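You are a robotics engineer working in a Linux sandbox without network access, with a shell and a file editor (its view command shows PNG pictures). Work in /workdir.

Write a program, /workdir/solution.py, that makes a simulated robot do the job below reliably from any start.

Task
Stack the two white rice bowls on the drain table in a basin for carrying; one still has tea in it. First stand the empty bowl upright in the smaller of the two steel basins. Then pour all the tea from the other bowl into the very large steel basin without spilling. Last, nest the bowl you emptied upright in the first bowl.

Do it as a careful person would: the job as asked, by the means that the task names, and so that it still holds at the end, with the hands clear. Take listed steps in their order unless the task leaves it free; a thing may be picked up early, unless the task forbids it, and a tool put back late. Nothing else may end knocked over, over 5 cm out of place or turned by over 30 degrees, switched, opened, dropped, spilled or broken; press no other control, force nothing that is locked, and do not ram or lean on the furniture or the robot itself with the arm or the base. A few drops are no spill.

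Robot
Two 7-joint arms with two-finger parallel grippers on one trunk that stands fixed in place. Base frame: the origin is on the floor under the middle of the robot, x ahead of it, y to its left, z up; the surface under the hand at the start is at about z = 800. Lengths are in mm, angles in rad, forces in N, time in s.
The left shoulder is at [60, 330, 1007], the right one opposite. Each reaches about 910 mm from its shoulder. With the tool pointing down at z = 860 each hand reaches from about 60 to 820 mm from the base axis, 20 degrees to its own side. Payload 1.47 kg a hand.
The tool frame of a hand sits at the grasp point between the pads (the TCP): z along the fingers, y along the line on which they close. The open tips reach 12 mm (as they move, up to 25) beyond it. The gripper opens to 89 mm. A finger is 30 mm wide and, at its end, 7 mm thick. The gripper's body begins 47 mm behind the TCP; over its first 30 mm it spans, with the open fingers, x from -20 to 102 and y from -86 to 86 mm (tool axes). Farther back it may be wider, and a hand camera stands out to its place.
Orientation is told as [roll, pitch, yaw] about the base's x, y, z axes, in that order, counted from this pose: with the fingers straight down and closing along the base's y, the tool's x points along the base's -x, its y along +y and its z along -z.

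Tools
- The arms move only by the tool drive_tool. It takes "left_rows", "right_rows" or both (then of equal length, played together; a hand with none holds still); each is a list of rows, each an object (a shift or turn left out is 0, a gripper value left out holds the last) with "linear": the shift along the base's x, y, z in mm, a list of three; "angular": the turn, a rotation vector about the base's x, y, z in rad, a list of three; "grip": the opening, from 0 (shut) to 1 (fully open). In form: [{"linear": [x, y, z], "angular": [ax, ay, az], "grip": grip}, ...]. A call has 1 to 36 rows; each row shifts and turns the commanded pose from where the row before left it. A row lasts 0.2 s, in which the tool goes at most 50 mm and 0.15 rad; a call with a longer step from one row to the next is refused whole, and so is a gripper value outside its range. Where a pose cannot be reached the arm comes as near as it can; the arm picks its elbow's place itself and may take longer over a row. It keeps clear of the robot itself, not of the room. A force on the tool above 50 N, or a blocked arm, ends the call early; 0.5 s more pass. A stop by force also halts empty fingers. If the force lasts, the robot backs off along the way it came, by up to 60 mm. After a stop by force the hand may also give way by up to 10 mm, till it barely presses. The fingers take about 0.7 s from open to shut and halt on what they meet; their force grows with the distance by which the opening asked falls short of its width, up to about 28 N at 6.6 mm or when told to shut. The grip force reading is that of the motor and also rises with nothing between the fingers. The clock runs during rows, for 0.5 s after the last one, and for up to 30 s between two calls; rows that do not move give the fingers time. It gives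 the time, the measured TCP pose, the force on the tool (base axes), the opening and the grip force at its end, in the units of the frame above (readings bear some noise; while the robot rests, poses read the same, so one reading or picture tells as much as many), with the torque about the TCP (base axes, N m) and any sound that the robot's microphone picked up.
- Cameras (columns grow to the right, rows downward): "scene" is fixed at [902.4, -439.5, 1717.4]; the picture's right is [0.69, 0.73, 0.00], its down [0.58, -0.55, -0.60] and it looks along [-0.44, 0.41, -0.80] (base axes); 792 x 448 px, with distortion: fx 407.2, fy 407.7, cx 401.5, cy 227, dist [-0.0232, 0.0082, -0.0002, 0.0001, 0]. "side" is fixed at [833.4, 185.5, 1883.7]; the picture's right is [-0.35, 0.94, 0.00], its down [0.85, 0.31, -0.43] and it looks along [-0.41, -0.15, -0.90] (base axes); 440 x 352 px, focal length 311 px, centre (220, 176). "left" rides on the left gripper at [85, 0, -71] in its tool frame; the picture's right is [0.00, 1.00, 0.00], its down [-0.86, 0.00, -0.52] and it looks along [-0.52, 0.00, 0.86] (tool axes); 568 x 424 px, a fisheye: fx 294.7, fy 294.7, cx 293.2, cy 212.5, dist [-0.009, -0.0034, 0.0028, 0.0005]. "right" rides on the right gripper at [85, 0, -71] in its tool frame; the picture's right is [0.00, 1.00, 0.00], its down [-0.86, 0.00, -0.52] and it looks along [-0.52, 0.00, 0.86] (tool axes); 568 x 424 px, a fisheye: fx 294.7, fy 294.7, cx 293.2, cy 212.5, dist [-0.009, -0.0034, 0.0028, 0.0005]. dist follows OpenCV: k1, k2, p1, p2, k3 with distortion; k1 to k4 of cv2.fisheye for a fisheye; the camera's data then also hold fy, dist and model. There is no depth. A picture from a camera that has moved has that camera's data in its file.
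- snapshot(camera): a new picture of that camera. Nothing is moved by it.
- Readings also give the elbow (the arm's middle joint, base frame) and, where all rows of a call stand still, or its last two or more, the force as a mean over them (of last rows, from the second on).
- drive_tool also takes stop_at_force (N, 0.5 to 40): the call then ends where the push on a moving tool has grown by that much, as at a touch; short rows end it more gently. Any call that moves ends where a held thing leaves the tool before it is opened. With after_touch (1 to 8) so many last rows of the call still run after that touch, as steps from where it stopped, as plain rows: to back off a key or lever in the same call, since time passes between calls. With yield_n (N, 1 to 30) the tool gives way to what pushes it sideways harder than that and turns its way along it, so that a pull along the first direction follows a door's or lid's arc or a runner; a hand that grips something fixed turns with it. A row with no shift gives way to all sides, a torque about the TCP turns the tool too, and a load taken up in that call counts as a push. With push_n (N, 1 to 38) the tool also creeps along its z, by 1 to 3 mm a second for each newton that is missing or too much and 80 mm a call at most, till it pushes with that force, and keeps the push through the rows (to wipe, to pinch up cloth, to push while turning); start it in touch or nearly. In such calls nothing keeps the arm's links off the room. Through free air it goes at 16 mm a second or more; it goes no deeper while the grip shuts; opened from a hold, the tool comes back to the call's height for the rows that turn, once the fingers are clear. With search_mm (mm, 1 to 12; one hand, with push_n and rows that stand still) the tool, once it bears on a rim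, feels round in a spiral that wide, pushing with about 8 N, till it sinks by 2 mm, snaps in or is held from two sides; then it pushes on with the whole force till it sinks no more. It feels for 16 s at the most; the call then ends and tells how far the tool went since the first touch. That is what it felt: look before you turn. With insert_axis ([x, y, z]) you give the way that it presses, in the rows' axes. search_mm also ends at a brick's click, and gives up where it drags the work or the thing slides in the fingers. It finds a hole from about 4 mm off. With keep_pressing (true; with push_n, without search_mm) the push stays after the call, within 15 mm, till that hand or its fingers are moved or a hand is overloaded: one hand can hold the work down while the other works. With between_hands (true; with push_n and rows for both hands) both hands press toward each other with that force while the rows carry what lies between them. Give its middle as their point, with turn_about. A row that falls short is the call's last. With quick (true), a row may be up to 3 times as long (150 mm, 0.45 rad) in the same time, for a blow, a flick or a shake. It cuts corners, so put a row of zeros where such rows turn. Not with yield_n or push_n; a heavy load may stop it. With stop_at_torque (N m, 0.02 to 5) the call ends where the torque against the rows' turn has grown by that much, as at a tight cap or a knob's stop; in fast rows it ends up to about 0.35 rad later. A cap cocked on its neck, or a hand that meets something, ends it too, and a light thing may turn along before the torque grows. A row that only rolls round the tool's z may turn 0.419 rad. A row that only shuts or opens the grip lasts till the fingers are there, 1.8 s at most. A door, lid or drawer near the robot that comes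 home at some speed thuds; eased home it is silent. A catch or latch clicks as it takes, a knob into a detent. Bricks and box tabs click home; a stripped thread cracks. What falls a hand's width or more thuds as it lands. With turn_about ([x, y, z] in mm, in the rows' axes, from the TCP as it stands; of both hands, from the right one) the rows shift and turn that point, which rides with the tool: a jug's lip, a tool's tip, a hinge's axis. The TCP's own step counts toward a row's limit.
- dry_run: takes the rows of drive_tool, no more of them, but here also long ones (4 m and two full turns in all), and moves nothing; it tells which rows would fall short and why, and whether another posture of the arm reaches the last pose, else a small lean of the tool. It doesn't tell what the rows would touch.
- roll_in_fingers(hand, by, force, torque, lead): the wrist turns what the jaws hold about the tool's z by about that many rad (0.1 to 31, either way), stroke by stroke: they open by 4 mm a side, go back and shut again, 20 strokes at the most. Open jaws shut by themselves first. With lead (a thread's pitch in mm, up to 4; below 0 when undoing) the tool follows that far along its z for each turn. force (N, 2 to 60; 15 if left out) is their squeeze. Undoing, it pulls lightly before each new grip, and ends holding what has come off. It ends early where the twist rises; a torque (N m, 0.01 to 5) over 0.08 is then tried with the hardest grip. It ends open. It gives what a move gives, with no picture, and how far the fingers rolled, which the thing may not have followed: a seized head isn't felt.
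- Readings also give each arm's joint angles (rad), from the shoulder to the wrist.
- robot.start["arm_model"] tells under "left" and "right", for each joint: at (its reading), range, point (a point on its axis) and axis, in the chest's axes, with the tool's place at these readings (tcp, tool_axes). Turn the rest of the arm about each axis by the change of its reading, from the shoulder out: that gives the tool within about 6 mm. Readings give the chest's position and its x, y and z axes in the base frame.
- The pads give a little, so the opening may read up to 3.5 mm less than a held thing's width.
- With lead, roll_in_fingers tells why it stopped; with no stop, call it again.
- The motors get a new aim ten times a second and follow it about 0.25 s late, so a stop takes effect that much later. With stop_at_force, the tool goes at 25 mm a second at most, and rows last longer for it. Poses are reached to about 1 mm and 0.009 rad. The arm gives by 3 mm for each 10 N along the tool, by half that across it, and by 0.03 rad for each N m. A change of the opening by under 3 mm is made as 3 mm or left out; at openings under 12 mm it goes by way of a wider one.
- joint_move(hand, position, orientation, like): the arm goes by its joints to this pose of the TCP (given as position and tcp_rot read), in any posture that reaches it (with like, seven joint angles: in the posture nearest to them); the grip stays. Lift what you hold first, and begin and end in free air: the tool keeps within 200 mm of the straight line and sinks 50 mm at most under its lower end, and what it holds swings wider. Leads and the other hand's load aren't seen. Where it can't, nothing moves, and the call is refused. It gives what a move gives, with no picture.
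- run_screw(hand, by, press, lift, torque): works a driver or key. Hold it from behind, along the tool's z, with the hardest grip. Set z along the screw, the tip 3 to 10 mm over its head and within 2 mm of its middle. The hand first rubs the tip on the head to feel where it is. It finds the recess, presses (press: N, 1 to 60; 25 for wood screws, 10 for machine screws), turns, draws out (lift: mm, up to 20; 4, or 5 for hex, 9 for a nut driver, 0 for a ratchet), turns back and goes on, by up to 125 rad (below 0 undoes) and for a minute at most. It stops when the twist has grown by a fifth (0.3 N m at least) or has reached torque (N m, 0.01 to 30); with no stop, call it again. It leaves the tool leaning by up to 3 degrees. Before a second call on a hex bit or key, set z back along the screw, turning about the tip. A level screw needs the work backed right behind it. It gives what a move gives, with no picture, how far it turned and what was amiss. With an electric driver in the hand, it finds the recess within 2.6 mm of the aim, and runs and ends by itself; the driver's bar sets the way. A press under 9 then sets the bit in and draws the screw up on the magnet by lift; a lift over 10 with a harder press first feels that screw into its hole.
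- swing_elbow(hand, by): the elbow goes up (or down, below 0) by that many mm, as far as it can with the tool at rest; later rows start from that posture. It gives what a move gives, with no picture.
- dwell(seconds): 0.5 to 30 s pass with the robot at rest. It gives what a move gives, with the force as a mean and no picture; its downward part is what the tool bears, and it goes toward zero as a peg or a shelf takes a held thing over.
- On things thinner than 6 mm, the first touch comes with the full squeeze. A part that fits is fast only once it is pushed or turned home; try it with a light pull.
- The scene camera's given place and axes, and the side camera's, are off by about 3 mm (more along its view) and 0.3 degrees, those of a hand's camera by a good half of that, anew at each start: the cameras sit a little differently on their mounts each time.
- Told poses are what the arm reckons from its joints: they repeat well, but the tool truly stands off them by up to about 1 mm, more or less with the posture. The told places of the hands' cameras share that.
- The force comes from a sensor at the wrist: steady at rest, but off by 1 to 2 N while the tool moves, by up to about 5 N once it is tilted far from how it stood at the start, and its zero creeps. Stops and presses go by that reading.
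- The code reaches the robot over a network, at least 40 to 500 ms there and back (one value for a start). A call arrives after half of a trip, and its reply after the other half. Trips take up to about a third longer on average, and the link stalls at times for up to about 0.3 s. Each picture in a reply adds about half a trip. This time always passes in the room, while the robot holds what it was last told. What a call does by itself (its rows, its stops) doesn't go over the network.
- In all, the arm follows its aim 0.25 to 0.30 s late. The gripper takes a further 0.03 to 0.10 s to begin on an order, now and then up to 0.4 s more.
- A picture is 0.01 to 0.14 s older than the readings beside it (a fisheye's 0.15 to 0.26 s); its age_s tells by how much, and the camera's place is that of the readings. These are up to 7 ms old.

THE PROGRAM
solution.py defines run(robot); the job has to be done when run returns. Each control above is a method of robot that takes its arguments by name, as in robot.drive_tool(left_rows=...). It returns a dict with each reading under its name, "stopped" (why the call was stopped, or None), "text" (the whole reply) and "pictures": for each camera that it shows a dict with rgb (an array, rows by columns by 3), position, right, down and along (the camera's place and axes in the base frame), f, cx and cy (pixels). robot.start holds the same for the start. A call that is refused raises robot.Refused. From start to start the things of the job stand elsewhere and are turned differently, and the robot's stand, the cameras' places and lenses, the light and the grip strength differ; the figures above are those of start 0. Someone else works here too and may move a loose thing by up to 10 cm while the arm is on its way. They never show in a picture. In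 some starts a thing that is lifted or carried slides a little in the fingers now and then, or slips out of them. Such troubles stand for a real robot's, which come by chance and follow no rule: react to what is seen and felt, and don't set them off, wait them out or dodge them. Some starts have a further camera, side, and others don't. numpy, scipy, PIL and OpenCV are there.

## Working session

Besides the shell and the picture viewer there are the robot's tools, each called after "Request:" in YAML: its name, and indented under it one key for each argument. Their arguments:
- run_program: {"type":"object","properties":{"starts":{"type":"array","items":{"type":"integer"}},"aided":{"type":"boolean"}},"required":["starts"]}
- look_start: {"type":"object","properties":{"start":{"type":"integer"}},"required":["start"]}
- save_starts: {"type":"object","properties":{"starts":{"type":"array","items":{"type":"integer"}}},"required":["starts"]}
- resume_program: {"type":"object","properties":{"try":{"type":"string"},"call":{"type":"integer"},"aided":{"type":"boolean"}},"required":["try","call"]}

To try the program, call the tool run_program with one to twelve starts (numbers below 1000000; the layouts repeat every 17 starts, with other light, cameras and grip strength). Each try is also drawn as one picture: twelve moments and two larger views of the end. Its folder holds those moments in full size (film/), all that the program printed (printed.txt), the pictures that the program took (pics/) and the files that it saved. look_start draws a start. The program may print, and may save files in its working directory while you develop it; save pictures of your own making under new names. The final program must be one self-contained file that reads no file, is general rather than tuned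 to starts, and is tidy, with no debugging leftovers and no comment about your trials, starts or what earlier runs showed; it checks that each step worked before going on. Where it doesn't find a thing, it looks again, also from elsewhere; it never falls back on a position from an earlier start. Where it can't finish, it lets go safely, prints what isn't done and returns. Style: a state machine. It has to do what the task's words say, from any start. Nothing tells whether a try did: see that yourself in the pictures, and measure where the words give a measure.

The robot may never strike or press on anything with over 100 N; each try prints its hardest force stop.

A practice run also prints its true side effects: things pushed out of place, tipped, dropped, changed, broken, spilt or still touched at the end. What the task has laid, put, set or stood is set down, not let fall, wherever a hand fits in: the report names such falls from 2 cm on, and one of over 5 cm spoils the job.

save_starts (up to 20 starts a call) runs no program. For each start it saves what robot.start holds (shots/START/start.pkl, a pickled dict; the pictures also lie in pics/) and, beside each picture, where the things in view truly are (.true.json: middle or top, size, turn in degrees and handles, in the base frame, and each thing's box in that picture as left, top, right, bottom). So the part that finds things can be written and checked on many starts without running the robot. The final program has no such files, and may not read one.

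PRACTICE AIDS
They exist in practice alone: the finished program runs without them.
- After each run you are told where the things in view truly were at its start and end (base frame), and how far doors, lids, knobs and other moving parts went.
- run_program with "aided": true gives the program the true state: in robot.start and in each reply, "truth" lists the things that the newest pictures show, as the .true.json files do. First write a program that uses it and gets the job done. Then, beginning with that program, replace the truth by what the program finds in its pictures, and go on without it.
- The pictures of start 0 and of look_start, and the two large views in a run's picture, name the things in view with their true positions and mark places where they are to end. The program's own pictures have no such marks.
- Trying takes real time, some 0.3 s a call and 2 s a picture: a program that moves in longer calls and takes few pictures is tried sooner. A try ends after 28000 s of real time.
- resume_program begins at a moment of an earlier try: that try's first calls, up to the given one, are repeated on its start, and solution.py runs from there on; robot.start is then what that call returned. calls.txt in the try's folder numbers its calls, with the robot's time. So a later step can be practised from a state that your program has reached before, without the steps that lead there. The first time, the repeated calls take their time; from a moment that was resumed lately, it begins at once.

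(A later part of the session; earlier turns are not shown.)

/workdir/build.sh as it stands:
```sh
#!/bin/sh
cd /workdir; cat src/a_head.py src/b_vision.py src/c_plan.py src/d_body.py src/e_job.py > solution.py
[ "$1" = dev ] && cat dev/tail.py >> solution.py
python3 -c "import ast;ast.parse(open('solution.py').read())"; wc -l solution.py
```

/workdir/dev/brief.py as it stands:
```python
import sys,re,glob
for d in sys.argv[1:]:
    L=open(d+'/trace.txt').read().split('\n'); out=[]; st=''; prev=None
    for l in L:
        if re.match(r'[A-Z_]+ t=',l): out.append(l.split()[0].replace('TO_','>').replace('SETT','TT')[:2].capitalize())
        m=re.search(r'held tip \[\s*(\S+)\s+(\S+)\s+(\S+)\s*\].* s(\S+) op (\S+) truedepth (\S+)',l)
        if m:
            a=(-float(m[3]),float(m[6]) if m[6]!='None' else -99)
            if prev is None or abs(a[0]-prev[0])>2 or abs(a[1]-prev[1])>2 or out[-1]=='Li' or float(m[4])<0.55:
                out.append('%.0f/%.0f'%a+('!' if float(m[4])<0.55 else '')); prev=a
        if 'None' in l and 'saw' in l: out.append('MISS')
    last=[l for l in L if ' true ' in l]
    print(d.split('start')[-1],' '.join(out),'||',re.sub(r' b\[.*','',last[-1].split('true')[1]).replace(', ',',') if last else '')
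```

Request:
run_program:
  starts: [17,18,19,20,21,22,23,24,25,26,27,28]
  aided: true

```text
start 17: the program ran to its end; ended at 202 s after 93 calls; force stops 0; side effects: none; picture: runs/011_start17/film.png
truly, at the start (base frame, mm): white rice bowl middle [681.0, -202.0, 795.0], turned 98.0 degrees; steel basin middle [406.0, 323.0, 829.0], turned -87.0 degrees; white rice bowl middle [822.0, 23.0, 795.0], turned -167.0 degrees; big steel basin middle [390.0, -190.0, 843.0], turned -90.0 degrees; bowl top [681.0, -202.0, 777.0], turned 98.0 degrees
truly, at the end (base frame, mm): white rice bowl middle [406.0, 312.0, 831.0], turned 101.0 degrees; steel basin middle [406.0, 323.0, 829.0], turned -87.0 degrees; white rice bowl middle [406.0, 312.0, 842.0], turned -131.0 degrees; big steel basin middle [390.0, -190.0, 843.0], turned -90.0 degrees; bowl top [406.0, 312.0, 813.0], turned 101.0 degrees
INSPECT: the tea bowl does not stand as it should | Done: the tea is in the big basin and the bowls are stacked in the small one.

start 18: the program ran to its end; ended at 178 s after 72 calls; force stops 0; side effects: none; picture: runs/011_start18/film.png
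truly, at the start (base frame, mm): white rice bowl middle [681.0, -102.0, 795.0], turned 98.0 degrees; steel basin middle [421.0, 456.0, 829.0], turned 41.0 degrees; white rice bowl middle [758.0, 57.0, 795.0], turned -174.0 degrees; big steel basin middle [390.0, -90.0, 843.0], turned -90.0 degrees; bowl top [681.0, -102.0, 777.0], turned 98.0 degrees
truly, at the end (base frame, mm): white rice bowl middle [424.0, 457.0, 831.0], turned 103.0 degrees; steel basin middle [421.0, 456.0, 829.0], turned 41.0 degrees; white rice bowl middle [423.0, 457.0, 841.0], turned 149.0 degrees; big steel basin middle [390.0, -90.0, 843.0], turned -90.0 degrees; bowl top [424.0, 457.0, 813.0], turned 103.0 degrees
Done: the tea is in the big basin and the bowls are stacked in the small one.

start 19: the program ran to its end; ended at 153 s after 70 calls; force stops 0; side effects: none; picture: runs/011_start19/film.png
truly, at the start (base frame, mm): white rice bowl middle [643.0, -158.0, 795.0], turned 135.0 degrees; steel basin middle [370.0, 193.0, 829.0], turned 55.0 degrees; white rice bowl middle [718.0, 41.0, 795.0], turned 117.0 degrees; big steel basin middle [340.0, -190.0, 843.0], turned -90.0 degrees; bowl top [643.0, -158.0, 777.0], turned 135.0 degrees
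truly, at the end (base frame, mm): white rice bowl middle [372.0, 200.0, 831.0], turned 141.0 degrees; steel basin middle [370.0, 193.0, 829.0], turned 55.0 degrees; white rice bowl middle [371.0, 197.0, 843.0], turned 163.0 degrees; big steel basin middle [340.0, -190.0, 843.0], turned -90.0 degrees; bowl top [372.0, 200.0, 813.0], turned 141.0 degrees
Done: the tea is in the big basin and the bowls are stacked in the small one.

start 20: the program ran to its end; ended at 153 s after 71 calls; force stops 0; side effects: none; picture: runs/011_start20/film.png
truly, at the start (base frame, mm): white rice bowl middle [689.0, -78.0, 795.0], turned -79.0 degrees; steel basin middle [386.0, 229.0, 829.0], turned -1.0 degrees; white rice bowl middle [641.0, 113.0, 795.0], turned -116.0 degrees; big steel basin middle [340.0, -190.0, 843.0], turned -90.0 degrees; bowl top [689.0, -78.0, 777.0], turned -79.0 degrees
truly, at the end (base frame, mm): white rice bowl middle [387.0, 234.0, 831.0], turned -42.0 degrees; steel basin middle [386.0, 229.0, 829.0], turned -1.0 degrees; white rice bowl middle [387.0, 233.0, 842.0], turned -107.0 degrees; big steel basin middle [340.0, -190.0, 843.0], turned -90.0 degrees; bowl top [387.0, 234.0, 813.0], turned -42.0 degrees
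Done: the tea is in the big basin and the bowls are stacked in the small one.

start 21: the program ran to its end; ended at 187 s after 71 calls; force stops 0; side effects: none; picture: runs/011_start21/film.png
truly, at the start (base frame, mm): white rice bowl middle [631.0, -202.0, 795.0], turned 98.0 degrees; steel basin middle [418.0, 108.0, 829.0], turned 85.0 degrees; white rice bowl middle [747.0, 92.0, 795.0], turned -165.0 degrees; big steel basin middle [340.0, -190.0, 843.0], turned -90.0 degrees; bowl top [631.0, -202.0, 777.0], turned 98.0 degrees
truly, at the end (base frame, mm): white rice bowl middle [424.0, 110.0, 831.0], turned 95.0 degrees; steel basin middle [418.0, 108.0, 829.0], turned 85.0 degrees; white rice bowl middle [425.0, 107.0, 844.0], turned -127.0 degrees; big steel basin middle [340.0, -190.0, 843.0], turned -90.0 degrees; bowl top [424.0, 110.0, 813.0], turned 95.0 degrees
Done: the tea is in the big basin and the bowls are stacked in the small one.

start 22: the program ran to its end; ended at 159 s after 71 calls; force stops 0; side effects: none; picture: runs/011_start22/film.png
truly, at the start (base frame, mm): white rice bowl middle [681.0, -102.0, 795.0], turned 98.0 degrees; steel basin middle [492.0, 212.0, 829.0], turned 81.0 degrees; white rice bowl middle [764.0, 82.0, 795.0], turned 99.0 degrees; big steel basin middle [390.0, -90.0, 843.0], turned -90.0 degrees; bowl top [681.0, -102.0, 777.0], turned 98.0 degrees
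truly, at the end (base frame, mm): white rice bowl middle [485.0, 206.0, 831.0], turned 88.0 degrees; steel basin middle [492.0, 212.0, 829.0], turned 81.0 degrees; white rice bowl middle [485.0, 206.0, 840.0], turned 133.0 degrees; big steel basin middle [390.0, -90.0, 843.0], turned -90.0 degrees; bowl top [485.0, 206.0, 813.0], turned 88.0 degrees
Done: the tea is in the big basin and the bowls are stacked in the small one.

start 23: the program ran to its end; ended at 221 s after 87 calls; force stops 0; side effects: none; picture: runs/011_start23/film.png
truly, at the start (base frame, mm): white rice bowl middle [631.0, -152.0, 795.0], turned 98.0 degrees; steel basin middle [374.0, 191.0, 829.0], turned -48.0 degrees; white rice bowl middle [686.0, 109.0, 795.0], turned 162.0 degrees; big steel basin middle [340.0, -140.0, 843.0], turned -90.0 degrees; bowl top [631.0, -152.0, 777.0], turned 98.0 degrees
truly, at the end (base frame, mm): white rice bowl middle [370.0, 182.0, 831.0], turned 90.0 degrees; steel basin middle [373.0, 190.0, 829.0], turned -48.0 degrees; white rice bowl middle [371.0, 180.0, 842.0], turned -179.0 degrees; big steel basin middle [340.0, -140.0, 843.0], turned -90.0 degrees; bowl top [370.0, 182.0, 813.0], turned 90.0 degrees
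The empty bowl has slid in the fingers; taking it anew. | Done: the tea is in the big basin and the bowls are stacked in the small one.

start 24: the program ran to its end; ended at 160 s after 71 calls; force stops 0; side effects: none; picture: runs/011_start24/film.png
truly, at the start (base frame, mm): white rice bowl middle [731.0, -252.0, 795.0], turned 98.0 degrees; steel basin middle [500.0, 147.0, 829.0], turned -105.0 degrees; white rice bowl middle [810.0, 38.0, 795.0], turned 13.0 degrees; big steel basin middle [440.0, -240.0, 843.0], turned -90.0 degrees; bowl top [731.0, -252.0, 777.0], turned 98.0 degrees
truly, at the end (base frame, mm): white rice bowl middle [508.0, 154.0, 831.0], turned 105.0 degrees; steel basin middle [500.0, 147.0, 829.0], turned -105.0 degrees; white rice bowl middle [508.0, 154.0, 840.0], turned 37.0 degrees; big steel basin middle [440.0, -240.0, 843.0], turned -90.0 degrees; bowl top [508.0, 154.0, 813.0], turned 105.0 degrees
Done: the tea is in the big basin and the bowls are stacked in the small one.

start 25: the program ran to its end; ended at 188 s after 81 calls; force stops 0; side effects: none; picture: runs/011_start25/film.png
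truly, at the start (base frame, mm): white rice bowl middle [731.0, -152.0, 795.0], turned 98.0 degrees; steel basin middle [469.0, 180.0, 829.0], turned -82.0 degrees; white rice bowl middle [729.0, 61.0, 795.0], turned 95.0 degrees; big steel basin middle [440.0, -140.0, 843.0], turned -90.0 degrees; bowl top [731.0, -152.0, 777.0], turned 98.0 degrees
truly, at the end (base frame, mm): white rice bowl middle [473.0, 184.0, 831.0], turned 91.0 degrees; steel basin middle [468.0, 179.0, 829.0], turned -82.0 degrees; white rice bowl middle [472.0, 183.0, 842.0], turned 111.0 degrees; big steel basin middle [440.0, -140.0, 843.0], turned -90.0 degrees; bowl top [473.0, 184.0, 813.0], turned 91.0 degrees
The tea bowl has slid in the fingers; taking it anew. | Done: the tea is in the big basin and the bowls are stacked in the small one.

start 26: the program ran to its end; ended at 164 s after 73 calls; force stops 0; side effects: none; picture: runs/011_start26/film.png
truly, at the start (base frame, mm): white rice bowl middle [700.0, -235.0, 795.0], turned -176.0 degrees; steel basin middle [471.0, 256.0, 829.0], turned 76.0 degrees; white rice bowl middle [765.0, -66.0, 795.0], turned -144.0 degrees; big steel basin middle [440.0, -240.0, 843.0], turned -90.0 degrees; bowl top [700.0, -235.0, 777.0], turned -176.0 degrees
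truly, at the end (base frame, mm): white rice bowl middle [479.0, 259.0, 831.0], turned 163.0 degrees; steel basin middle [470.0, 255.0, 829.0], turned 76.0 degrees; white rice bowl middle [479.0, 258.0, 843.0], turned -116.0 degrees; big steel basin middle [440.0, -240.0, 843.0], turned -90.0 degrees; bowl top [479.0, 259.0, 813.0], turned 163.0 degrees
Done: the tea is in the big basin and the bowls are stacked in the small one.

start 27: the program ran to its end; ended at 160 s after 72 calls; force stops 0; side effects: none; picture: runs/011_start27/film.png
truly, at the start (base frame, mm): white rice bowl middle [631.0, -152.0, 795.0], turned 98.0 degrees; steel basin middle [433.0, 152.0, 829.0], turned -5.0 degrees; white rice bowl middle [700.0, 89.0, 795.0], turned 133.0 degrees; big steel basin middle [340.0, -140.0, 843.0], turned -90.0 degrees; bowl top [631.0, -152.0, 777.0], turned 98.0 degrees
truly, at the end (base frame, mm): white rice bowl middle [436.0, 150.0, 831.0], turned 88.0 degrees; steel basin middle [431.0, 149.0, 829.0], turned -5.0 degrees; white rice bowl middle [437.0, 147.0, 844.0], turned 171.0 degrees; big steel basin middle [340.0, -140.0, 843.0], turned -90.0 degrees; bowl top [436.0, 150.0, 813.0], turned 88.0 degrees
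Done: the tea is in the big basin and the bowls are stacked in the small one.

start 28: the program ran to its end; ended at 173 s after 75 calls; force stops 0; side effects: none; picture: runs/011_start28/film.png
truly, at the start (base frame, mm): white rice bowl middle [631.0, -102.0, 795.0], turned 98.0 degrees; steel basin middle [328.0, 399.0, 829.0], turned -70.0 degrees; white rice bowl middle [729.0, 236.0, 795.0], turned 75.0 degrees; big steel basin middle [340.0, -90.0, 843.0], turned -90.0 degrees; bowl top [631.0, -102.0, 777.0], turned 98.0 degrees
truly, at the end (base frame, mm): white rice bowl middle [330.0, 402.0, 831.0], turned 106.0 degrees; steel basin middle [328.0, 398.0, 829.0], turned -71.0 degrees; white rice bowl middle [332.0, 401.0, 844.0], turned -152.0 degrees; big steel basin middle [340.0, -90.0, 843.0], turned -90.0 degrees; bowl top [330.0, 402.0, 813.0], turned 106.0 degrees
Done: the tea is in the big basin and the bowls are stacked in the small one.
```

```bash
cd /workdir && ls && python3 dev/brief.py runs/011_* 2>&1 | tail -120
```

```text
build.sh
dev
pics
runs
shots
solution.py
src
start0
summ.py
17 Su Ap Gr Li 19/20 >s Se 26/22! In Ap Gr Li 30/28 >b Po >s Se Sh Tt In Re Ap Gr Tt In St ||  w[406,312,831]/0 s[406,323,829]/0 w[406,312,842]/1
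18 Su Ap Gr MISS Ap Gr Li 20/19 >s 17/16 Se In Ap Gr Li 29/27 >b 27/27 Po 22/21 >s 17/16 Se 10/10 In St ||  w[424,457,831]/0 s[421,456,829]/0 w[423,457,841]/3
19 Su Ap Gr Li 16/15 >s 8/7 Se In Ap Gr Li 31/29 >b 27/27 Po >s Se Sh Tt In St ||  w[372,200,831]/0 s[370,193,829]/0 w[371,197,843]/6
20 Su Ap Gr Li 23/21 >s 19/17 Se 16/15 In Ap Gr Li 27/26 >b Po 20/20 16/16 >s 14/14 Se Sh Tt In St ||  w[387,234,831]/0 s[386,229,829]/0 w[387,233,842]/2
21 Su Ap Gr Li 22/21 >s Se In Ap Gr Li 29/28 >b 26/26 Po >s Se Sh Tt In St ||  w[424,110,831]/0 s[418,108,829]/0 w[425,107,844]/6
22 Su Ap Gr Li 24/23 >s Se 20/20 In Ap Gr Li 28/28 >b Po >s Se Sh Tt In St ||  w[485,206,831]/0 s[492,212,829]/0 w[485,206,840]/0
23 Su Ap Gr MISS Ap Gr Li 13/17! De Li 17/23! >s 3/18! Se 6/19! In Ap Gr Li 33/29 >b Po 31/28 >s Se Sh Tt In St ||  w[370,182,831]/0 s[373,190,829]/0 w[371,180,842]/4
24 Su Ap Gr Li 24/22 >s 20/19 Se In Ap Gr Li 32/30 >b Po 30/28 >s Se Sh Tt In St ||  w[508,154,831]/0 s[500,147,829]/0 w[508,154,840]/0
25 Su Ap Gr Li 22/22 >s 19/20 Se In Ap Gr Li 22/25 >b Po 26/26! 22/22 19/20 12/14 De Li 25/26 >s Se Sh Tt In St ||  w[473,184,831]/0 s[468,179,829]/0 w[472,183,842]/2
26 Su Ap Gr Li 22/23 >s Se In Ap Gr Li 26/26 >b Po 29/27 26/26 >s 19/20 Se Sh Tt In St ||  w[479,259,831]/0 s[470,255,829]/0 w[479,258,843]/1
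27 Su Ap Gr Li 19/20 >s Se In Ap Gr Li 24/26 >b Po >s Se Sh Tt In St ||  w[436,150,831]/0 s[431,149,829]/0 w[437,147,844]/5
28 Su Ap Gr Li 21/22 >s Se In Ap Gr Li 24/26 >b Po 22/24 >s Se Sh Tt In St ||  w[330,402,831]/0 s[328,398,829]/0 w[332,401,844]/4
```

```bash
cd /workdir && ./build.sh && wc -l solution.py && sed -n 1,520p solution.py
```

```text
1249 solution.py
1249 solution.py
"""Stack two rice bowls in the small steel basin, pouring the second one's tea into the big basin.

Bowls and basins are found as rings of known size in the pictures. A bowl is pinched by its
wall, its seat in the fingers is measured after every move, and the hand, the side of the pinch
and the way of pouring are chosen with a model of the arms. `Job` is the state machine.
Lengths are in mm and angles in rad, in the base frame unless said otherwise.
"""
import math
from collections import namedtuple
from enum import Enum, IntEnum, auto

import cv2
import numpy as np
from scipy import ndimage, signal, spatial
from scipy.spatial.transform import Rotation

Shape = namedtuple("Shape", "radius height")      # of the rim, and of the rim above the foot
Pose = namedtuple("Pose", "at axes")              # a place, and a frame's axes as columns
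Ring = namedtuple("Ring", "centre normal radius support")

BOWL, SMALL, BIG = Shape(60.4, 52.0), Shape(91.0, 57.0), Shape(148.0, 86.0)
BIG_FLOOR = Shape(97.0, 3.0)                      # the edge of the big basin's flat floor
BOWL_PROFILE = ((62, 1), (57, -22), (47, -38), (27, -53))     # outer radius, height over the rim
TABLE_Z, DRAIN_Z = 800.0, 768.0
RIM_ON_DRAIN, RIM_IN_BASIN = DRAIN_Z + BOWL.height, TABLE_Z + 4 + BOWL.height      # of a standing bowl
NEST_RISE = 10.0              # a nested bowl's rim over the lower bowl's
ROOM_IN_SMALL, ROOM_IN_BIG = 5.0, 35.0    # a bowl is stood this far off a basin's middle, away from the hand
UPRIGHT = math.radians(6.5)
WORK_AREA = ((120.0, 1050.0), (-600.0, 700.0))
SURVEY_PLACES = ((680.0, 80.0, DRAIN_Z), (680.0, -150.0, DRAIN_Z), (400.0, 280.0, TABLE_Z), (400.0, -150.0, TABLE_Z))
CARRY_Z = TABLE_Z + BIG.height + BOWL.height + 25     # a carried bowl's rim

WALL_LEAN = math.radians(21)  # of a bowl's wall, where it is pinched
PINCH_RADIUS = 58.0
DEEP_PINCH, PLAIN_PINCH, SHORT_PINCH = 29.0, 23.0, 11.0       # down the wall: with tea, without, and for nesting
SLID_WITH_TEA, SLID, SLID_FAR = 20.0, 15.0, 11.0              # pinches that are too short to go on with
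THINNEST_WALL, THICKEST_WALL = 2.0, 12.0                      # as the opening reads
FINGER_TIP, PAD = 24.5, 14.5  # beyond the TCP, fingers nearly shut
FULL_OPENING, STRADDLE_OPENING, RELEASE_OPENING = 89.0, 30.0, 17.0
POUR_TILT = math.radians(100)

ROW_TIME = 0.2
FREE_SPEED, CARRY_SPEED, TEA_SPEED, CAREFUL_SPEED, POUR_SPEED = 200.0, 130.0, 100.0, 65.0, 45.0     # mm/s

UP = np.array([0.0, 0.0, 1.0])
FINGERS_DOWN = np.diag([-1.0, 1.0, -1.0])
HANDS = ("left", "right")


class Trouble(Exception):
    """A step did not work out."""


# ---------------------------------------------------------------- geometry

def norm(vector):
    return float(np.linalg.norm(vector))


def turn(axis, angle):
    """The rotation about a unit axis."""
    x, y, z = axis
    c, s = math.cos(angle), math.sin(angle)
    k = 1 - c
    return np.array([[c + x * x * k, x * y * k - z * s, x * z * k + y * s],
                     [y * x * k + z * s, c + y * y * k, y * z * k - x * s],
                     [z * x * k - y * s, z * y * k + x * s, c + z * z * k]])


def rotation_vector(matrix):
    return cv2.Rodrigues(matrix)[0].ravel()


def rotation_matrix(vector):
    return cv2.Rodrigues(np.asarray(vector, float))[0]


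def heading(azimuth):
    return np.array([math.cos(azimuth), math.sin(azimuth), 0.0])


def azimuth_of(vector):
    return math.atan2(vector[1], vector[0])


def tilt_of(normal):
    return math.acos(min(1.0, normal[2]))


def gap(a, b):
    """The level distance between two places."""
    return norm((a - b)[:2])


def align(a, b):
    """The least rotation that takes unit vector a to b."""
    axis = np.cross(a, b)
    return np.eye(3) if norm(axis) < 1e-9 else turn(axis / norm(axis), math.atan2(norm(axis), a @ b))


def compose(outer, inner):
    return Pose(outer.at + outer.axes @ inner.at, outer.axes @ inner.axes)


def inverse(pose):
    return Pose(-pose.axes.T @ pose.at, pose.axes.T)


def shifted(pose, shift):
    return Pose(pose.at + shift, pose.axes)


def circle(centre, normal, radius, count):
    angles = np.linspace(0, 2 * math.pi, count, endpoint=False)
    flat = np.c_[np.cos(angles), np.sin(angles), np.zeros(count)]
    return centre + radius * flat @ align(UP, normal).T


def bowl_pose(centre, azimuth, normal=UP):
    """A bowl's frame: at the middle of its rim, z out of its mouth, x to the pinched side."""
    return Pose(centre, align(UP, normal) @ turn(UP, azimuth))


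def pinch(side, lean, depth):
    """The tool's pose in a bowl's frame; side (1 or -1) puts the camera to one side or the other."""
    z = -np.array([math.sin(WALL_LEAN), 0.0, math.cos(WALL_LEAN)])
    y = side * np.array([math.cos(WALL_LEAN), 0.0, -math.sin(WALL_LEAN)])
    axes = np.c_[np.cross(y, z), y, z] @ turn((0, 1, 0), lean)
    pad = np.array([PINCH_RADIUS, 0.0, 0.0]) + z * (depth - FINGER_TIP + PAD)
    return Pose(pad - axes[:, 2] * PAD, axes)


def box(xs, ys, zs):
    return np.array([(x, y, z) for x in xs for y in ys for z in zs], float)


def finger_parts(opening):
    """The corners of the fingers' tips, backs and links, in the tool's frame."""
    half = opening / 2
    return [box((-width, width), (side * (half + inner), side * (half + outer)), zs)
            for side in (1, -1)
            for width, inner, outer, zs in ((15, 0, 8, (-5, 25)), (15, 0, 19, (-30, 3)), (18, 5, 42, (-60, -28)))]


# ---------------------------------------------------------------- vision

class View:
    """One picture with its camera, its thin edges, and the part of it that the hand hides."""

    def __init__(self, picture, advance=0.0):
        self.rgb = np.asarray(picture["rgb"])
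        self.axes = np.array([picture["right"], picture["down"], picture["along"]], float)
        self.origin = picture["position"] + self.axes[2] * advance
        self.focal = np.array([picture["f"], picture.get("fy", picture["f"])], float)
        self.middle = np.array([picture["cx"], picture["cy"]], float)
        self.fisheye = picture.get("model") == "fisheye"
        self.dist = np.array(picture.get("dist", np.zeros(5)), float)
        self.hidden = np.zeros(self.rgb.shape[:2], np.uint8)
        self._find_edges()

    def _find_edges(self):
        smooth = cv2.GaussianBlur(np.sqrt(self.rgb.astype(np.float32) + 4), (0, 0), 0.8)
        smooth -= 0.7 * cv2.GaussianBlur(smooth, (0, 0), 2.4)
        gx, gy = cv2.Scharr(smooth, cv2.CV_32F, 1, 0), cv2.Scharr(smooth, cv2.CV_32F, 0, 1)
        tensor = cv2.GaussianBlur(np.dstack([(gx * gx - gy * gy).sum(2), 2 * (gx * gy).sum(2)]), (0, 0), 0.7)
        size = np.sqrt(np.hypot(tensor[..., 0], tensor[..., 1]))
        angle = np.arctan2(tensor[..., 1], tensor[..., 0]) / 2
        nx, ny = np.cos(angle), np.sin(angle)
        rows, cols = np.indices(size.shape, dtype=np.float32)
        ahead = cv2.remap(size, cols + nx, rows + ny, cv2.INTER_LINEAR)
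        behind = cv2.remap(size, cols - nx, rows - ny, cv2.INTER_LINEAR)
        grain = 2 * np.median(size) + 1e-3
        crest = (size > ahead) & (size >= behind) & (size > 0.6 * grain)
        crest[:3] = crest[-3:] = crest[:, :3] = crest[:, -3:] = False
        size, ahead, behind = size[crest], ahead[crest], behind[crest]
        self.edge_normals = np.c_[nx[crest], ny[crest]]
        offset = 0.5 * (ahead - behind) / (2 * size - ahead - behind + 1e-9)
        self.edges = np.c_[cols[crest], rows[crest]] + self.edge_normals * offset[:, None]
        self.edge_weights = size ** 2 / (size ** 2 + grain ** 2)
        self.tree = spatial.cKDTree(self.edges)

    def _fisheye_gain(self, angle):
        return 1 + sum(k * angle ** (2 * n + 2) for n, k in enumerate(self.dist))

    def project(self, points):
        x, y, z = np.moveaxis((points - self.origin) @ self.axes.T, -1, 0)
        if self.fisheye:
            off_axis = np.hypot(x, y) + 1e-9
            angle = np.arctan2(off_axis, z)
            scale = angle * self._fisheye_gain(np.minimum(angle, 1.4)) / off_axis
            a, b = x * scale, y * scale
        else:
            k1, k2, p1, p2, k3 = self.dist
            a, b = x / np.maximum(z, 1), y / np.maximum(z, 1)
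            r2 = np.minimum(a * a + b * b, 2.5)
            scale = 1 + r2 * (k1 + r2 * (k2 + r2 * k3))
            a, b = (a * scale + 2 * p1 * a * b + p2 * (r2 + 2 * a * a),
                    b * scale + 2 * p2 * a * b + p1 * (r2 + 2 * b * b))
        return np.stack([a, b], -1) * self.focal + self.middle

    def rays(self, pixels):
        flat = (pixels - self.middle) / self.focal
        if self.fisheye:
            angle = radius = np.linalg.norm(flat, axis=1) + 1e-9
            for _ in range(5):
                angle = radius / self._fisheye_gain(angle)
            rays = np.c_[flat * (np.sin(angle) / radius)[:, None], np.cos(angle)]
        else:
            rays = np.c_[cv2.undistortPoints(flat[:, None], np.eye(3), self.dist)[:, 0], np.ones(len(flat))]
        return rays @ self.axes

    def at_height(self, point, height):
        """The point at a height that looks the same as this one."""
        ray = point - self.origin
        return np.r_[self.origin[:2] + ray[:2] * (height - self.origin[2]) / ray[2], height]

    def index(self, pixels):
        """Row and column indices of pixels, kept within the picture."""
        height, width = self.hidden.shape
        whole = np.rint(pixels).astype(int)
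        return np.clip(whole[..., 1], 0, height - 1), np.clip(whole[..., 0], 0, width - 1)

    def shows(self, pixels):
        inside = np.all((pixels > 3) & (pixels < np.array(self.hidden.shape[::-1]) - 4), axis=-1)
        return inside & (self.hidden[self.index(pixels)] == 0)

    def hide(self, points):
        """Disregard what lies behind the hull of these points."""
        hull = cv2.convexHull(np.rint(self.project(points)).astype(np.int32))
        cv2.fillConvexPoly(self.hidden, hull, 1)
        cv2.polylines(self.hidden, [hull], True, 1, 5)

    def ring_votes(self, radius, height, xs, ys):
        """For each place of a grid: how much of a level ring around it is drawn by edges."""
        cell = xs[1] - xs[0]
        used = self.shows(self.edges)
        along = self.edge_normals[used] @ [[0, 0.5], [-0.5, 0]]
        first, second = self.rays(self.edges[used] - along), self.rays(self.edges[used] + along)
        downward = (first[:, 2] < -0.15) & (second[:, 2] < -0.15)
        first, second = (((ray[:, 0] + 1j * ray[:, 1]) * (height - self.origin[2]) / ray[:, 2]
                          + complex(*self.origin[:2])) for ray in (first[downward], second[downward]))
        stroke = second - first
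        weights = self.edge_weights[used][downward] * np.minimum(abs(stroke), 8) / cell
        border = int(radius / cell) + 4
        shape = (len(ys) + 2 * border, len(xs) + 2 * border)
        places = (first + stroke * np.array([[1], [3], [5]]) / 6 - complex(xs[0], ys[0])) / cell
        rows, cols = np.rint(places.imag).astype(int) + border, np.rint(places.real).astype(int) + border
        inside = (rows >= 0) & (rows < shape[0]) & (cols >= 0) & (cols < shape[1])
        steps = np.arange(-border, border + 1) * cell
        offsets = steps + 1j * steps[:, None]
        ring = np.exp(-0.5 * ((abs(offsets) - radius) / 1.5) ** 2) * cell / (2 * math.pi * radius)
        votes = 0
        for order, share in ((2, 0.32), (4, 0.26), (6, 0.22)):     # harmonics of the edge's direction
            field = np.zeros(shape, complex)
            values = np.tile(weights * (1j * stroke / abs(stroke)) ** order / 3, (3, 1))
            np.add.at(field, (rows[inside], cols[inside]), values[inside])
            kernel = ring * np.exp(-1j * order * np.angle(offsets))
            votes = votes + share * signal.fftconvolve(field, kernel, "valid").real
        return votes

    def match(self, pixels, gate):
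        """For a closed curve: its normals, and the offsets and weights of the edges along it."""
        tangents = np.roll(pixels, -1, 0) - np.roll(pixels, 1, 0)
        normals = tangents @ [[0, 1], [-1, 0]] / (np.linalg.norm(tangents, axis=1)[:, None] + 1e-9)
        distances, near = self.tree.query(pixels, 10)
        offsets = np.einsum("ijk,ik->ij", self.edges[near] - pixels[:, None], normals)
        agreement = np.einsum("ijk,ik->ij", self.edge_normals[near], normals) ** 2
        weights = (self.edge_weights[near] * agreement ** 12 * np.exp(-0.5 * (offsets / gate) ** 2)
                   * (distances < abs(offsets) + 1.5) * self.shows(pixels)[:, None])
        best = np.arange(len(pixels)), weights.argmax(1)
        return normals, offsets[best], weights[best]

    def fit_ring(self, centre, normal, radius, may_tip=False, misfit=lambda centre, normal: 0.0):
        """Shift a ring, and perhaps tip it, until it fits the edges near it and its misfit is small.

        Its support is the share of its visible part that lies on edges."""
        def moved(step):
            step = np.r_[step, np.zeros(5 - len(step))]
            axes = align(UP, normal)
            return centre + step[:3], axes @ rotation_matrix([*step[3:] / radius, 0]) @ UP

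        def pixels_of(step):
            return self.project(circle(*moved(step), radius, 120))

        def measures(step, normals):
            return np.r_[(pixels_of(step) * normals).sum(1), misfit(*moved(step))]

        step = np.zeros(5 if may_tip else 3)
        for gate in (2.5, 2.5, 1.8, 1.8, 1.2, 1.2, 0.9, 0.9):
            normals, offsets, weights = self.match(pixels_of(step), gate)
            now = measures(step, normals)
            slopes = np.array([measures(step + unit, normals) - now for unit in np.eye(len(step))])
            weighted = slopes * np.r_[weights, 1]
            step = step + np.linalg.solve(weighted @ slopes.T + 0.3 * np.eye(len(step)),
                                          weighted @ np.r_[offsets, -now[-1]])
        pixels = pixels_of(step)
        seen = max(self.shows(pixels).sum(), 0.45 * len(pixels))
        return Ring(*moved(step), radius, float(self.match(pixels, 0.9)[2].sum() / seen))

    def ring_scores(self, rings):
        """How well each of many closed curves (curve, point, xyz) lies on edges, roughly."""
        blank = np.ones(self.hidden.shape, bool)
        numbers = np.zeros(self.hidden.shape, int)
        strong = np.flatnonzero(self.edge_weights > 0.5)
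        blank[self.index(self.edges[strong])], numbers[self.index(self.edges[strong])] = False, strong
        distances, nearest = ndimage.distance_transform_edt(blank, return_indices=True)
        pixels = self.project(rings)
        tangents = np.roll(pixels, -1, 1) - np.roll(pixels, 1, 1)
        tangents /= np.linalg.norm(tangents, axis=2)[..., None] + 1e-9
        at = self.index(pixels)
        across = (self.edge_normals[numbers[tuple(nearest)][at]] * tangents).sum(2)
        return (np.exp(-0.5 * (distances[at] / 2.5) ** 2) * (1 - across ** 2) ** 12 * self.shows(pixels)).mean(1)

    def brownness(self, ring):
        """How much redder a bowl's bottom looks than its wall; None where that is out of sight."""
        def tint(points):
            rays = self.origin - points
            exits = points + rays * (((ring.centre - points) @ ring.normal) / (rays @ ring.normal))[:, None]
            pixels = self.project(points)
            pixels = pixels[self.shows(pixels) & (np.linalg.norm(exits - ring.centre, axis=1) < 55)]
            colours = self.rgb[self.index(pixels)].astype(float) + 3
            return np.log(colours[:, 0] / colours[:, 2])

        bottom = tint(np.vstack([circle(ring.centre - ring.normal * depth, ring.normal, radius, 24)
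                                 for depth in (32, 40) for radius in (6, 14, 22)]))
        wall = tint(circle(ring.centre - ring.normal * 7, ring.normal, 53, 60))
        if len(bottom) < 15 or len(wall) < 10:
            return None
        return float(np.percentile(bottom, 70) - np.median(wall))


def find_rings(views, radius, height, area, avoid=(), most=3):
    """Level rings in an area, the likeliest first, none centred within the rings to avoid."""
    xs, ys = (np.arange(low, high, 2.0) for low, high in area)
    middle = np.array([xs.mean(), ys.mean(), height])
    errors = [3 + 0.01 * norm(view.origin - middle) for view in views]
    maps = [view.ring_votes(radius, height, xs, ys) for view in views]
    fused = sum(np.maximum(ndimage.maximum_filter(votes, int(0.7 * error) | 1), 0)
                for votes, error in zip(maps, errors))
    for ring in avoid:
        fused[np.hypot(xs - ring.centre[0], ys[:, None] - ring.centre[1]) < ring.radius + 20] = -1
    rings = []
    for _ in range(most):
        row, col = np.unravel_index(fused.argmax(), fused.shape)
        if fused[row, col] < 0.1 * len(views):
            break
        distances = np.hypot(xs - xs[col], ys[:, None] - ys[row])
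        fits = []
        for view, votes, error in zip(views, maps, errors):
            i, j = np.unravel_index(np.where(distances < error, votes, -1).argmax(), votes.shape)
            fits.append(view.fit_ring(np.array([xs[j], ys[i], height]), UP, radius))
        weights = np.array([(fit.support ** 2 / error) ** 2 + 1e-12 for fit, error in zip(fits, errors)])
        centres = [view.at_height(fit.centre, height) for view, fit in zip(views, fits)]
        centre = weights @ np.array(centres) / weights.sum()
        rings.append(Ring(centre, UP, radius, float(np.mean(sorted(fit.support for fit in fits)[-2:]))))
        fused[distances < radius] = -1
    return rings


def around(place, reach):
    return [(value - reach, value + reach) for value in place[:2]]


def holds_tea(views, ring):
    values = [value for value in (view.brownness(ring) for view in views) if value is not None]
    return bool(values) and float(np.mean(values)) > 0.35


def best_rim(view, centres, normals, rating, **options):
    """The bowl's rim that fits best, from many guesses at its centre and normal."""
    across = np.cross(normals, [0.6, 0.8, 0.0])
    across /= np.linalg.norm(across, axis=1)[:, None]
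    rims = centres[:, None] + circle(np.zeros(3), UP, BOWL.radius, 36)[:, :2] @ np.stack([across, np.cross(normals, across)], 1)
    best = np.argsort(-view.ring_scores(rims))[:8]
    return max((view.fit_ring(centres[i], normals[i], BOWL.radius, True, **options) for i in best),
               key=rating)


def likelihood(ring):
    """Of two standing rims that look alike, the more level one is the likelier."""
    return ring.support - 0.3 * tilt_of(ring.normal)


def find_leaning_bowl(view, centre):
    """The rim of a bowl that stands near a place and may lean."""
    leans = np.arange(-0.28, 0.29, 0.07)
    normals = box(leans, leans, (1,))
    normals /= np.linalg.norm(normals, axis=1)[:, None]
    shifts = np.arange(-8, 9, 2.0)
    centres = np.array([view.at_height(centre + shift, centre[2] + rise)
                        for shift in box(shifts, shifts, (0,)) for rise in (-6, 0, 6, 12)])
    return best_rim(view, np.repeat(centres, len(normals), 0), np.tile(normals, (len(centres), 1)), likelihood)


def refined(view, ring):
    """A standing bowl's rim with its true lean and height, if a near view shows them."""
    fit = find_leaning_bowl(view, ring.centre)
    if fit.support < 0.7 or likelihood(fit) < ring.support - 0.03:
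        return ring
    if tilt_of(fit.normal) > 0.07 and likelihood(fit) > ring.support + 0.03:
        return fit
    if abs(fit.centre[2] - RIM_ON_DRAIN) < 9:
        return Ring(view.at_height(fit.centre, RIM_ON_DRAIN), UP, BOWL.radius, fit.support)
    return fit._replace(normal=UP)


def find_held_bowl(view, tool, hold):
    """The rim of the bowl between the fingers, which may have slid out or swung since it was pinched."""
    def off_the_pads(centre, normal):
        across = tool.axes[:, 1]
        return 2 * (abs((centre - tool.at) @ across) / norm(np.cross(across, normal)) - PINCH_RADIUS)

    bowl = inverse(hold)
    pad = np.array([0.0, 0.0, PAD])
    centres, normals = [], []
    for swing, droop, slide in box(np.arange(-0.6, 0.61, 0.03), np.arange(-0.3, 0.31, 0.025), np.arange(-8, 21, 2)):
        axes = turn((0, 1, 0), swing) @ turn((1, 0, 0), droop)
        centres.append(pad + axes @ (bowl.at - pad + UP * slide))
        normals.append(axes @ bowl.axes[:, 2])
    return best_rim(view, tool.at + centres @ tool.axes.T, normals @ tool.axes.T,
                    lambda fit: fit.support, misfit=off_the_pads)

# ---------------------------------------------------------------- paths and planning
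# A path is a function from 0..1 to a Pose.

Option = namedtuple("Option", "hold azimuth paths cost")      # one way to do one leg of a bowl's trip
Obstacle = namedtuple("Obstacle", "centre radius")            # an upright, hollow cylinder; centre is its top's

HAND_POINTS = np.vstack([box((-18, 18), (-57, 57), (-30, -42)),
                         box((-38, 0, 38), (-55, -20, 20, 55), (-55, -85, -115)),
                         box((70, 102), (-25, 25), (-50, -80, -105))])
LINK_RADIUS = 55.0
PINCH_SIDES = (0, -0.35, 0.35, -0.7, 0.7, -1.1, 1.1, -1.6, 1.6)       # from the side that faces the shoulder
HOVER = 115.0                 # the hand looks at a bowl from this far behind its pinch
CAMERA_IN_TOOL = np.array([85.0, 0.0, -71.0])


def yaw_between(a, b):
    change = b.axes @ a.axes.T
    return math.atan2(change[1, 0] - change[0, 1], change[0, 0] + change[1, 1])


def line(a, b, long_way=False):
    """The straight path between two poses; it turns about the vertical the short or the long way."""
    yaw = yaw_between(a, b)
    rest = rotation_vector(turn(UP, -yaw) @ b.axes @ a.axes.T)
    if long_way:
        yaw -= math.copysign(2 * math.pi, yaw)
    return lambda t: Pose(a.at + (b.at - a.at) * t, turn(UP, yaw * t) @ rotation_matrix(rest * t) @ a.axes)


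def lines(a, b):
    return [line(a, b)] + ([line(a, b, True)] if abs(yaw_between(a, b)) > 1.2 else [])


def carrying(path, hold):
    """The tool's path that takes the bowl it holds along a path."""
    return lambda t: compose(path(t), hold)


def part_of(path, begin, end):
    return lambda t: path(begin + (end - begin) * t)


def steps_for(path, shift, angle):
    """How many even steps of at most this shift and angle the path takes."""
    poses = [path(t) for t in np.linspace(0, 1, 9)]
    return max(1, math.ceil(8 * max(max(norm(b.at - a.at) / shift, norm(rotation_vector(b.axes @ a.axes.T)) / angle)
                                    for a, b in zip(poses, poses[1:]))))


def waypoints(paths, shift=50, angle=0.2):
    return [path(t) for path in paths for t in np.linspace(0, 1, steps_for(path, shift, angle) + 1)[1:]]


def backed_off(bowl, distance):
    """The bowl's frame drawn back along the pinched wall: how the fingers come and go."""
    return shifted(bowl, bowl.axes @ [math.sin(WALL_LEAN), 0, math.cos(WALL_LEAN)] * distance)


def lifting(bowl):
    """A bowl's path up to the carrying height, where it is level and a little nearer the hand."""
    azimuth = azimuth_of(bowl.axes[:, 0])
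    rise = line(bowl, bowl_pose(np.r_[bowl.at[:2], CARRY_Z], azimuth))
    return lambda t: shifted(rise(t), heading(azimuth) * 25 * t ** 3)


def pouring(basin, azimuth):
    """A bowl's path as it tips away from the hand, its lip low over the middle of the basin."""
    ahead = -heading(azimuth)

    def path(t):
        axes = turn(np.cross(UP, ahead), POUR_TILT * t) @ turn(UP, azimuth)
        lip = basin + ahead * (40 - 60 * t) + UP * (14 - 36 * t)
        return Pose(lip + axes[:, 0] * BOWL.radius, axes)
    return path


def clearance(points, obstacles, floor):
    least = points[:, 2].min() - floor
    for centre, radius in obstacles:
        beside, above = np.linalg.norm(points[:, :2] - centre[:2], axis=1) - radius, points[:, 2] - centre[2]
        least = min(least, np.max([beside, above, above / 2 - beside - 10], axis=0).min())
    return least


class Arm:
    """A model of one arm that, like the real one, follows the tool with the least joint motion."""

    def __init__(self, start, hand):
        model = start["arm_model"][hand]
        chest = Pose(np.array(start["chest position"], float), np.array(start["chest axes"], float).T)
        self.home = np.array(model["at"])
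        self.low, self.high = np.array(model["range"]).T
        self.points = chest.at + np.array(model["point"]) @ chest.axes.T
        self.axes = np.array(model["axis"]) @ chest.axes.T
        self.axes /= np.linalg.norm(self.axes, axis=1)[:, None]
        tool_axes = Rotation.from_matrix(np.array(model["tool_axes"]).T).as_matrix()
        self.tool = compose(chest, Pose(np.array(model["tcp"]), tool_axes))
        self.shoulder = self.points[0]
```

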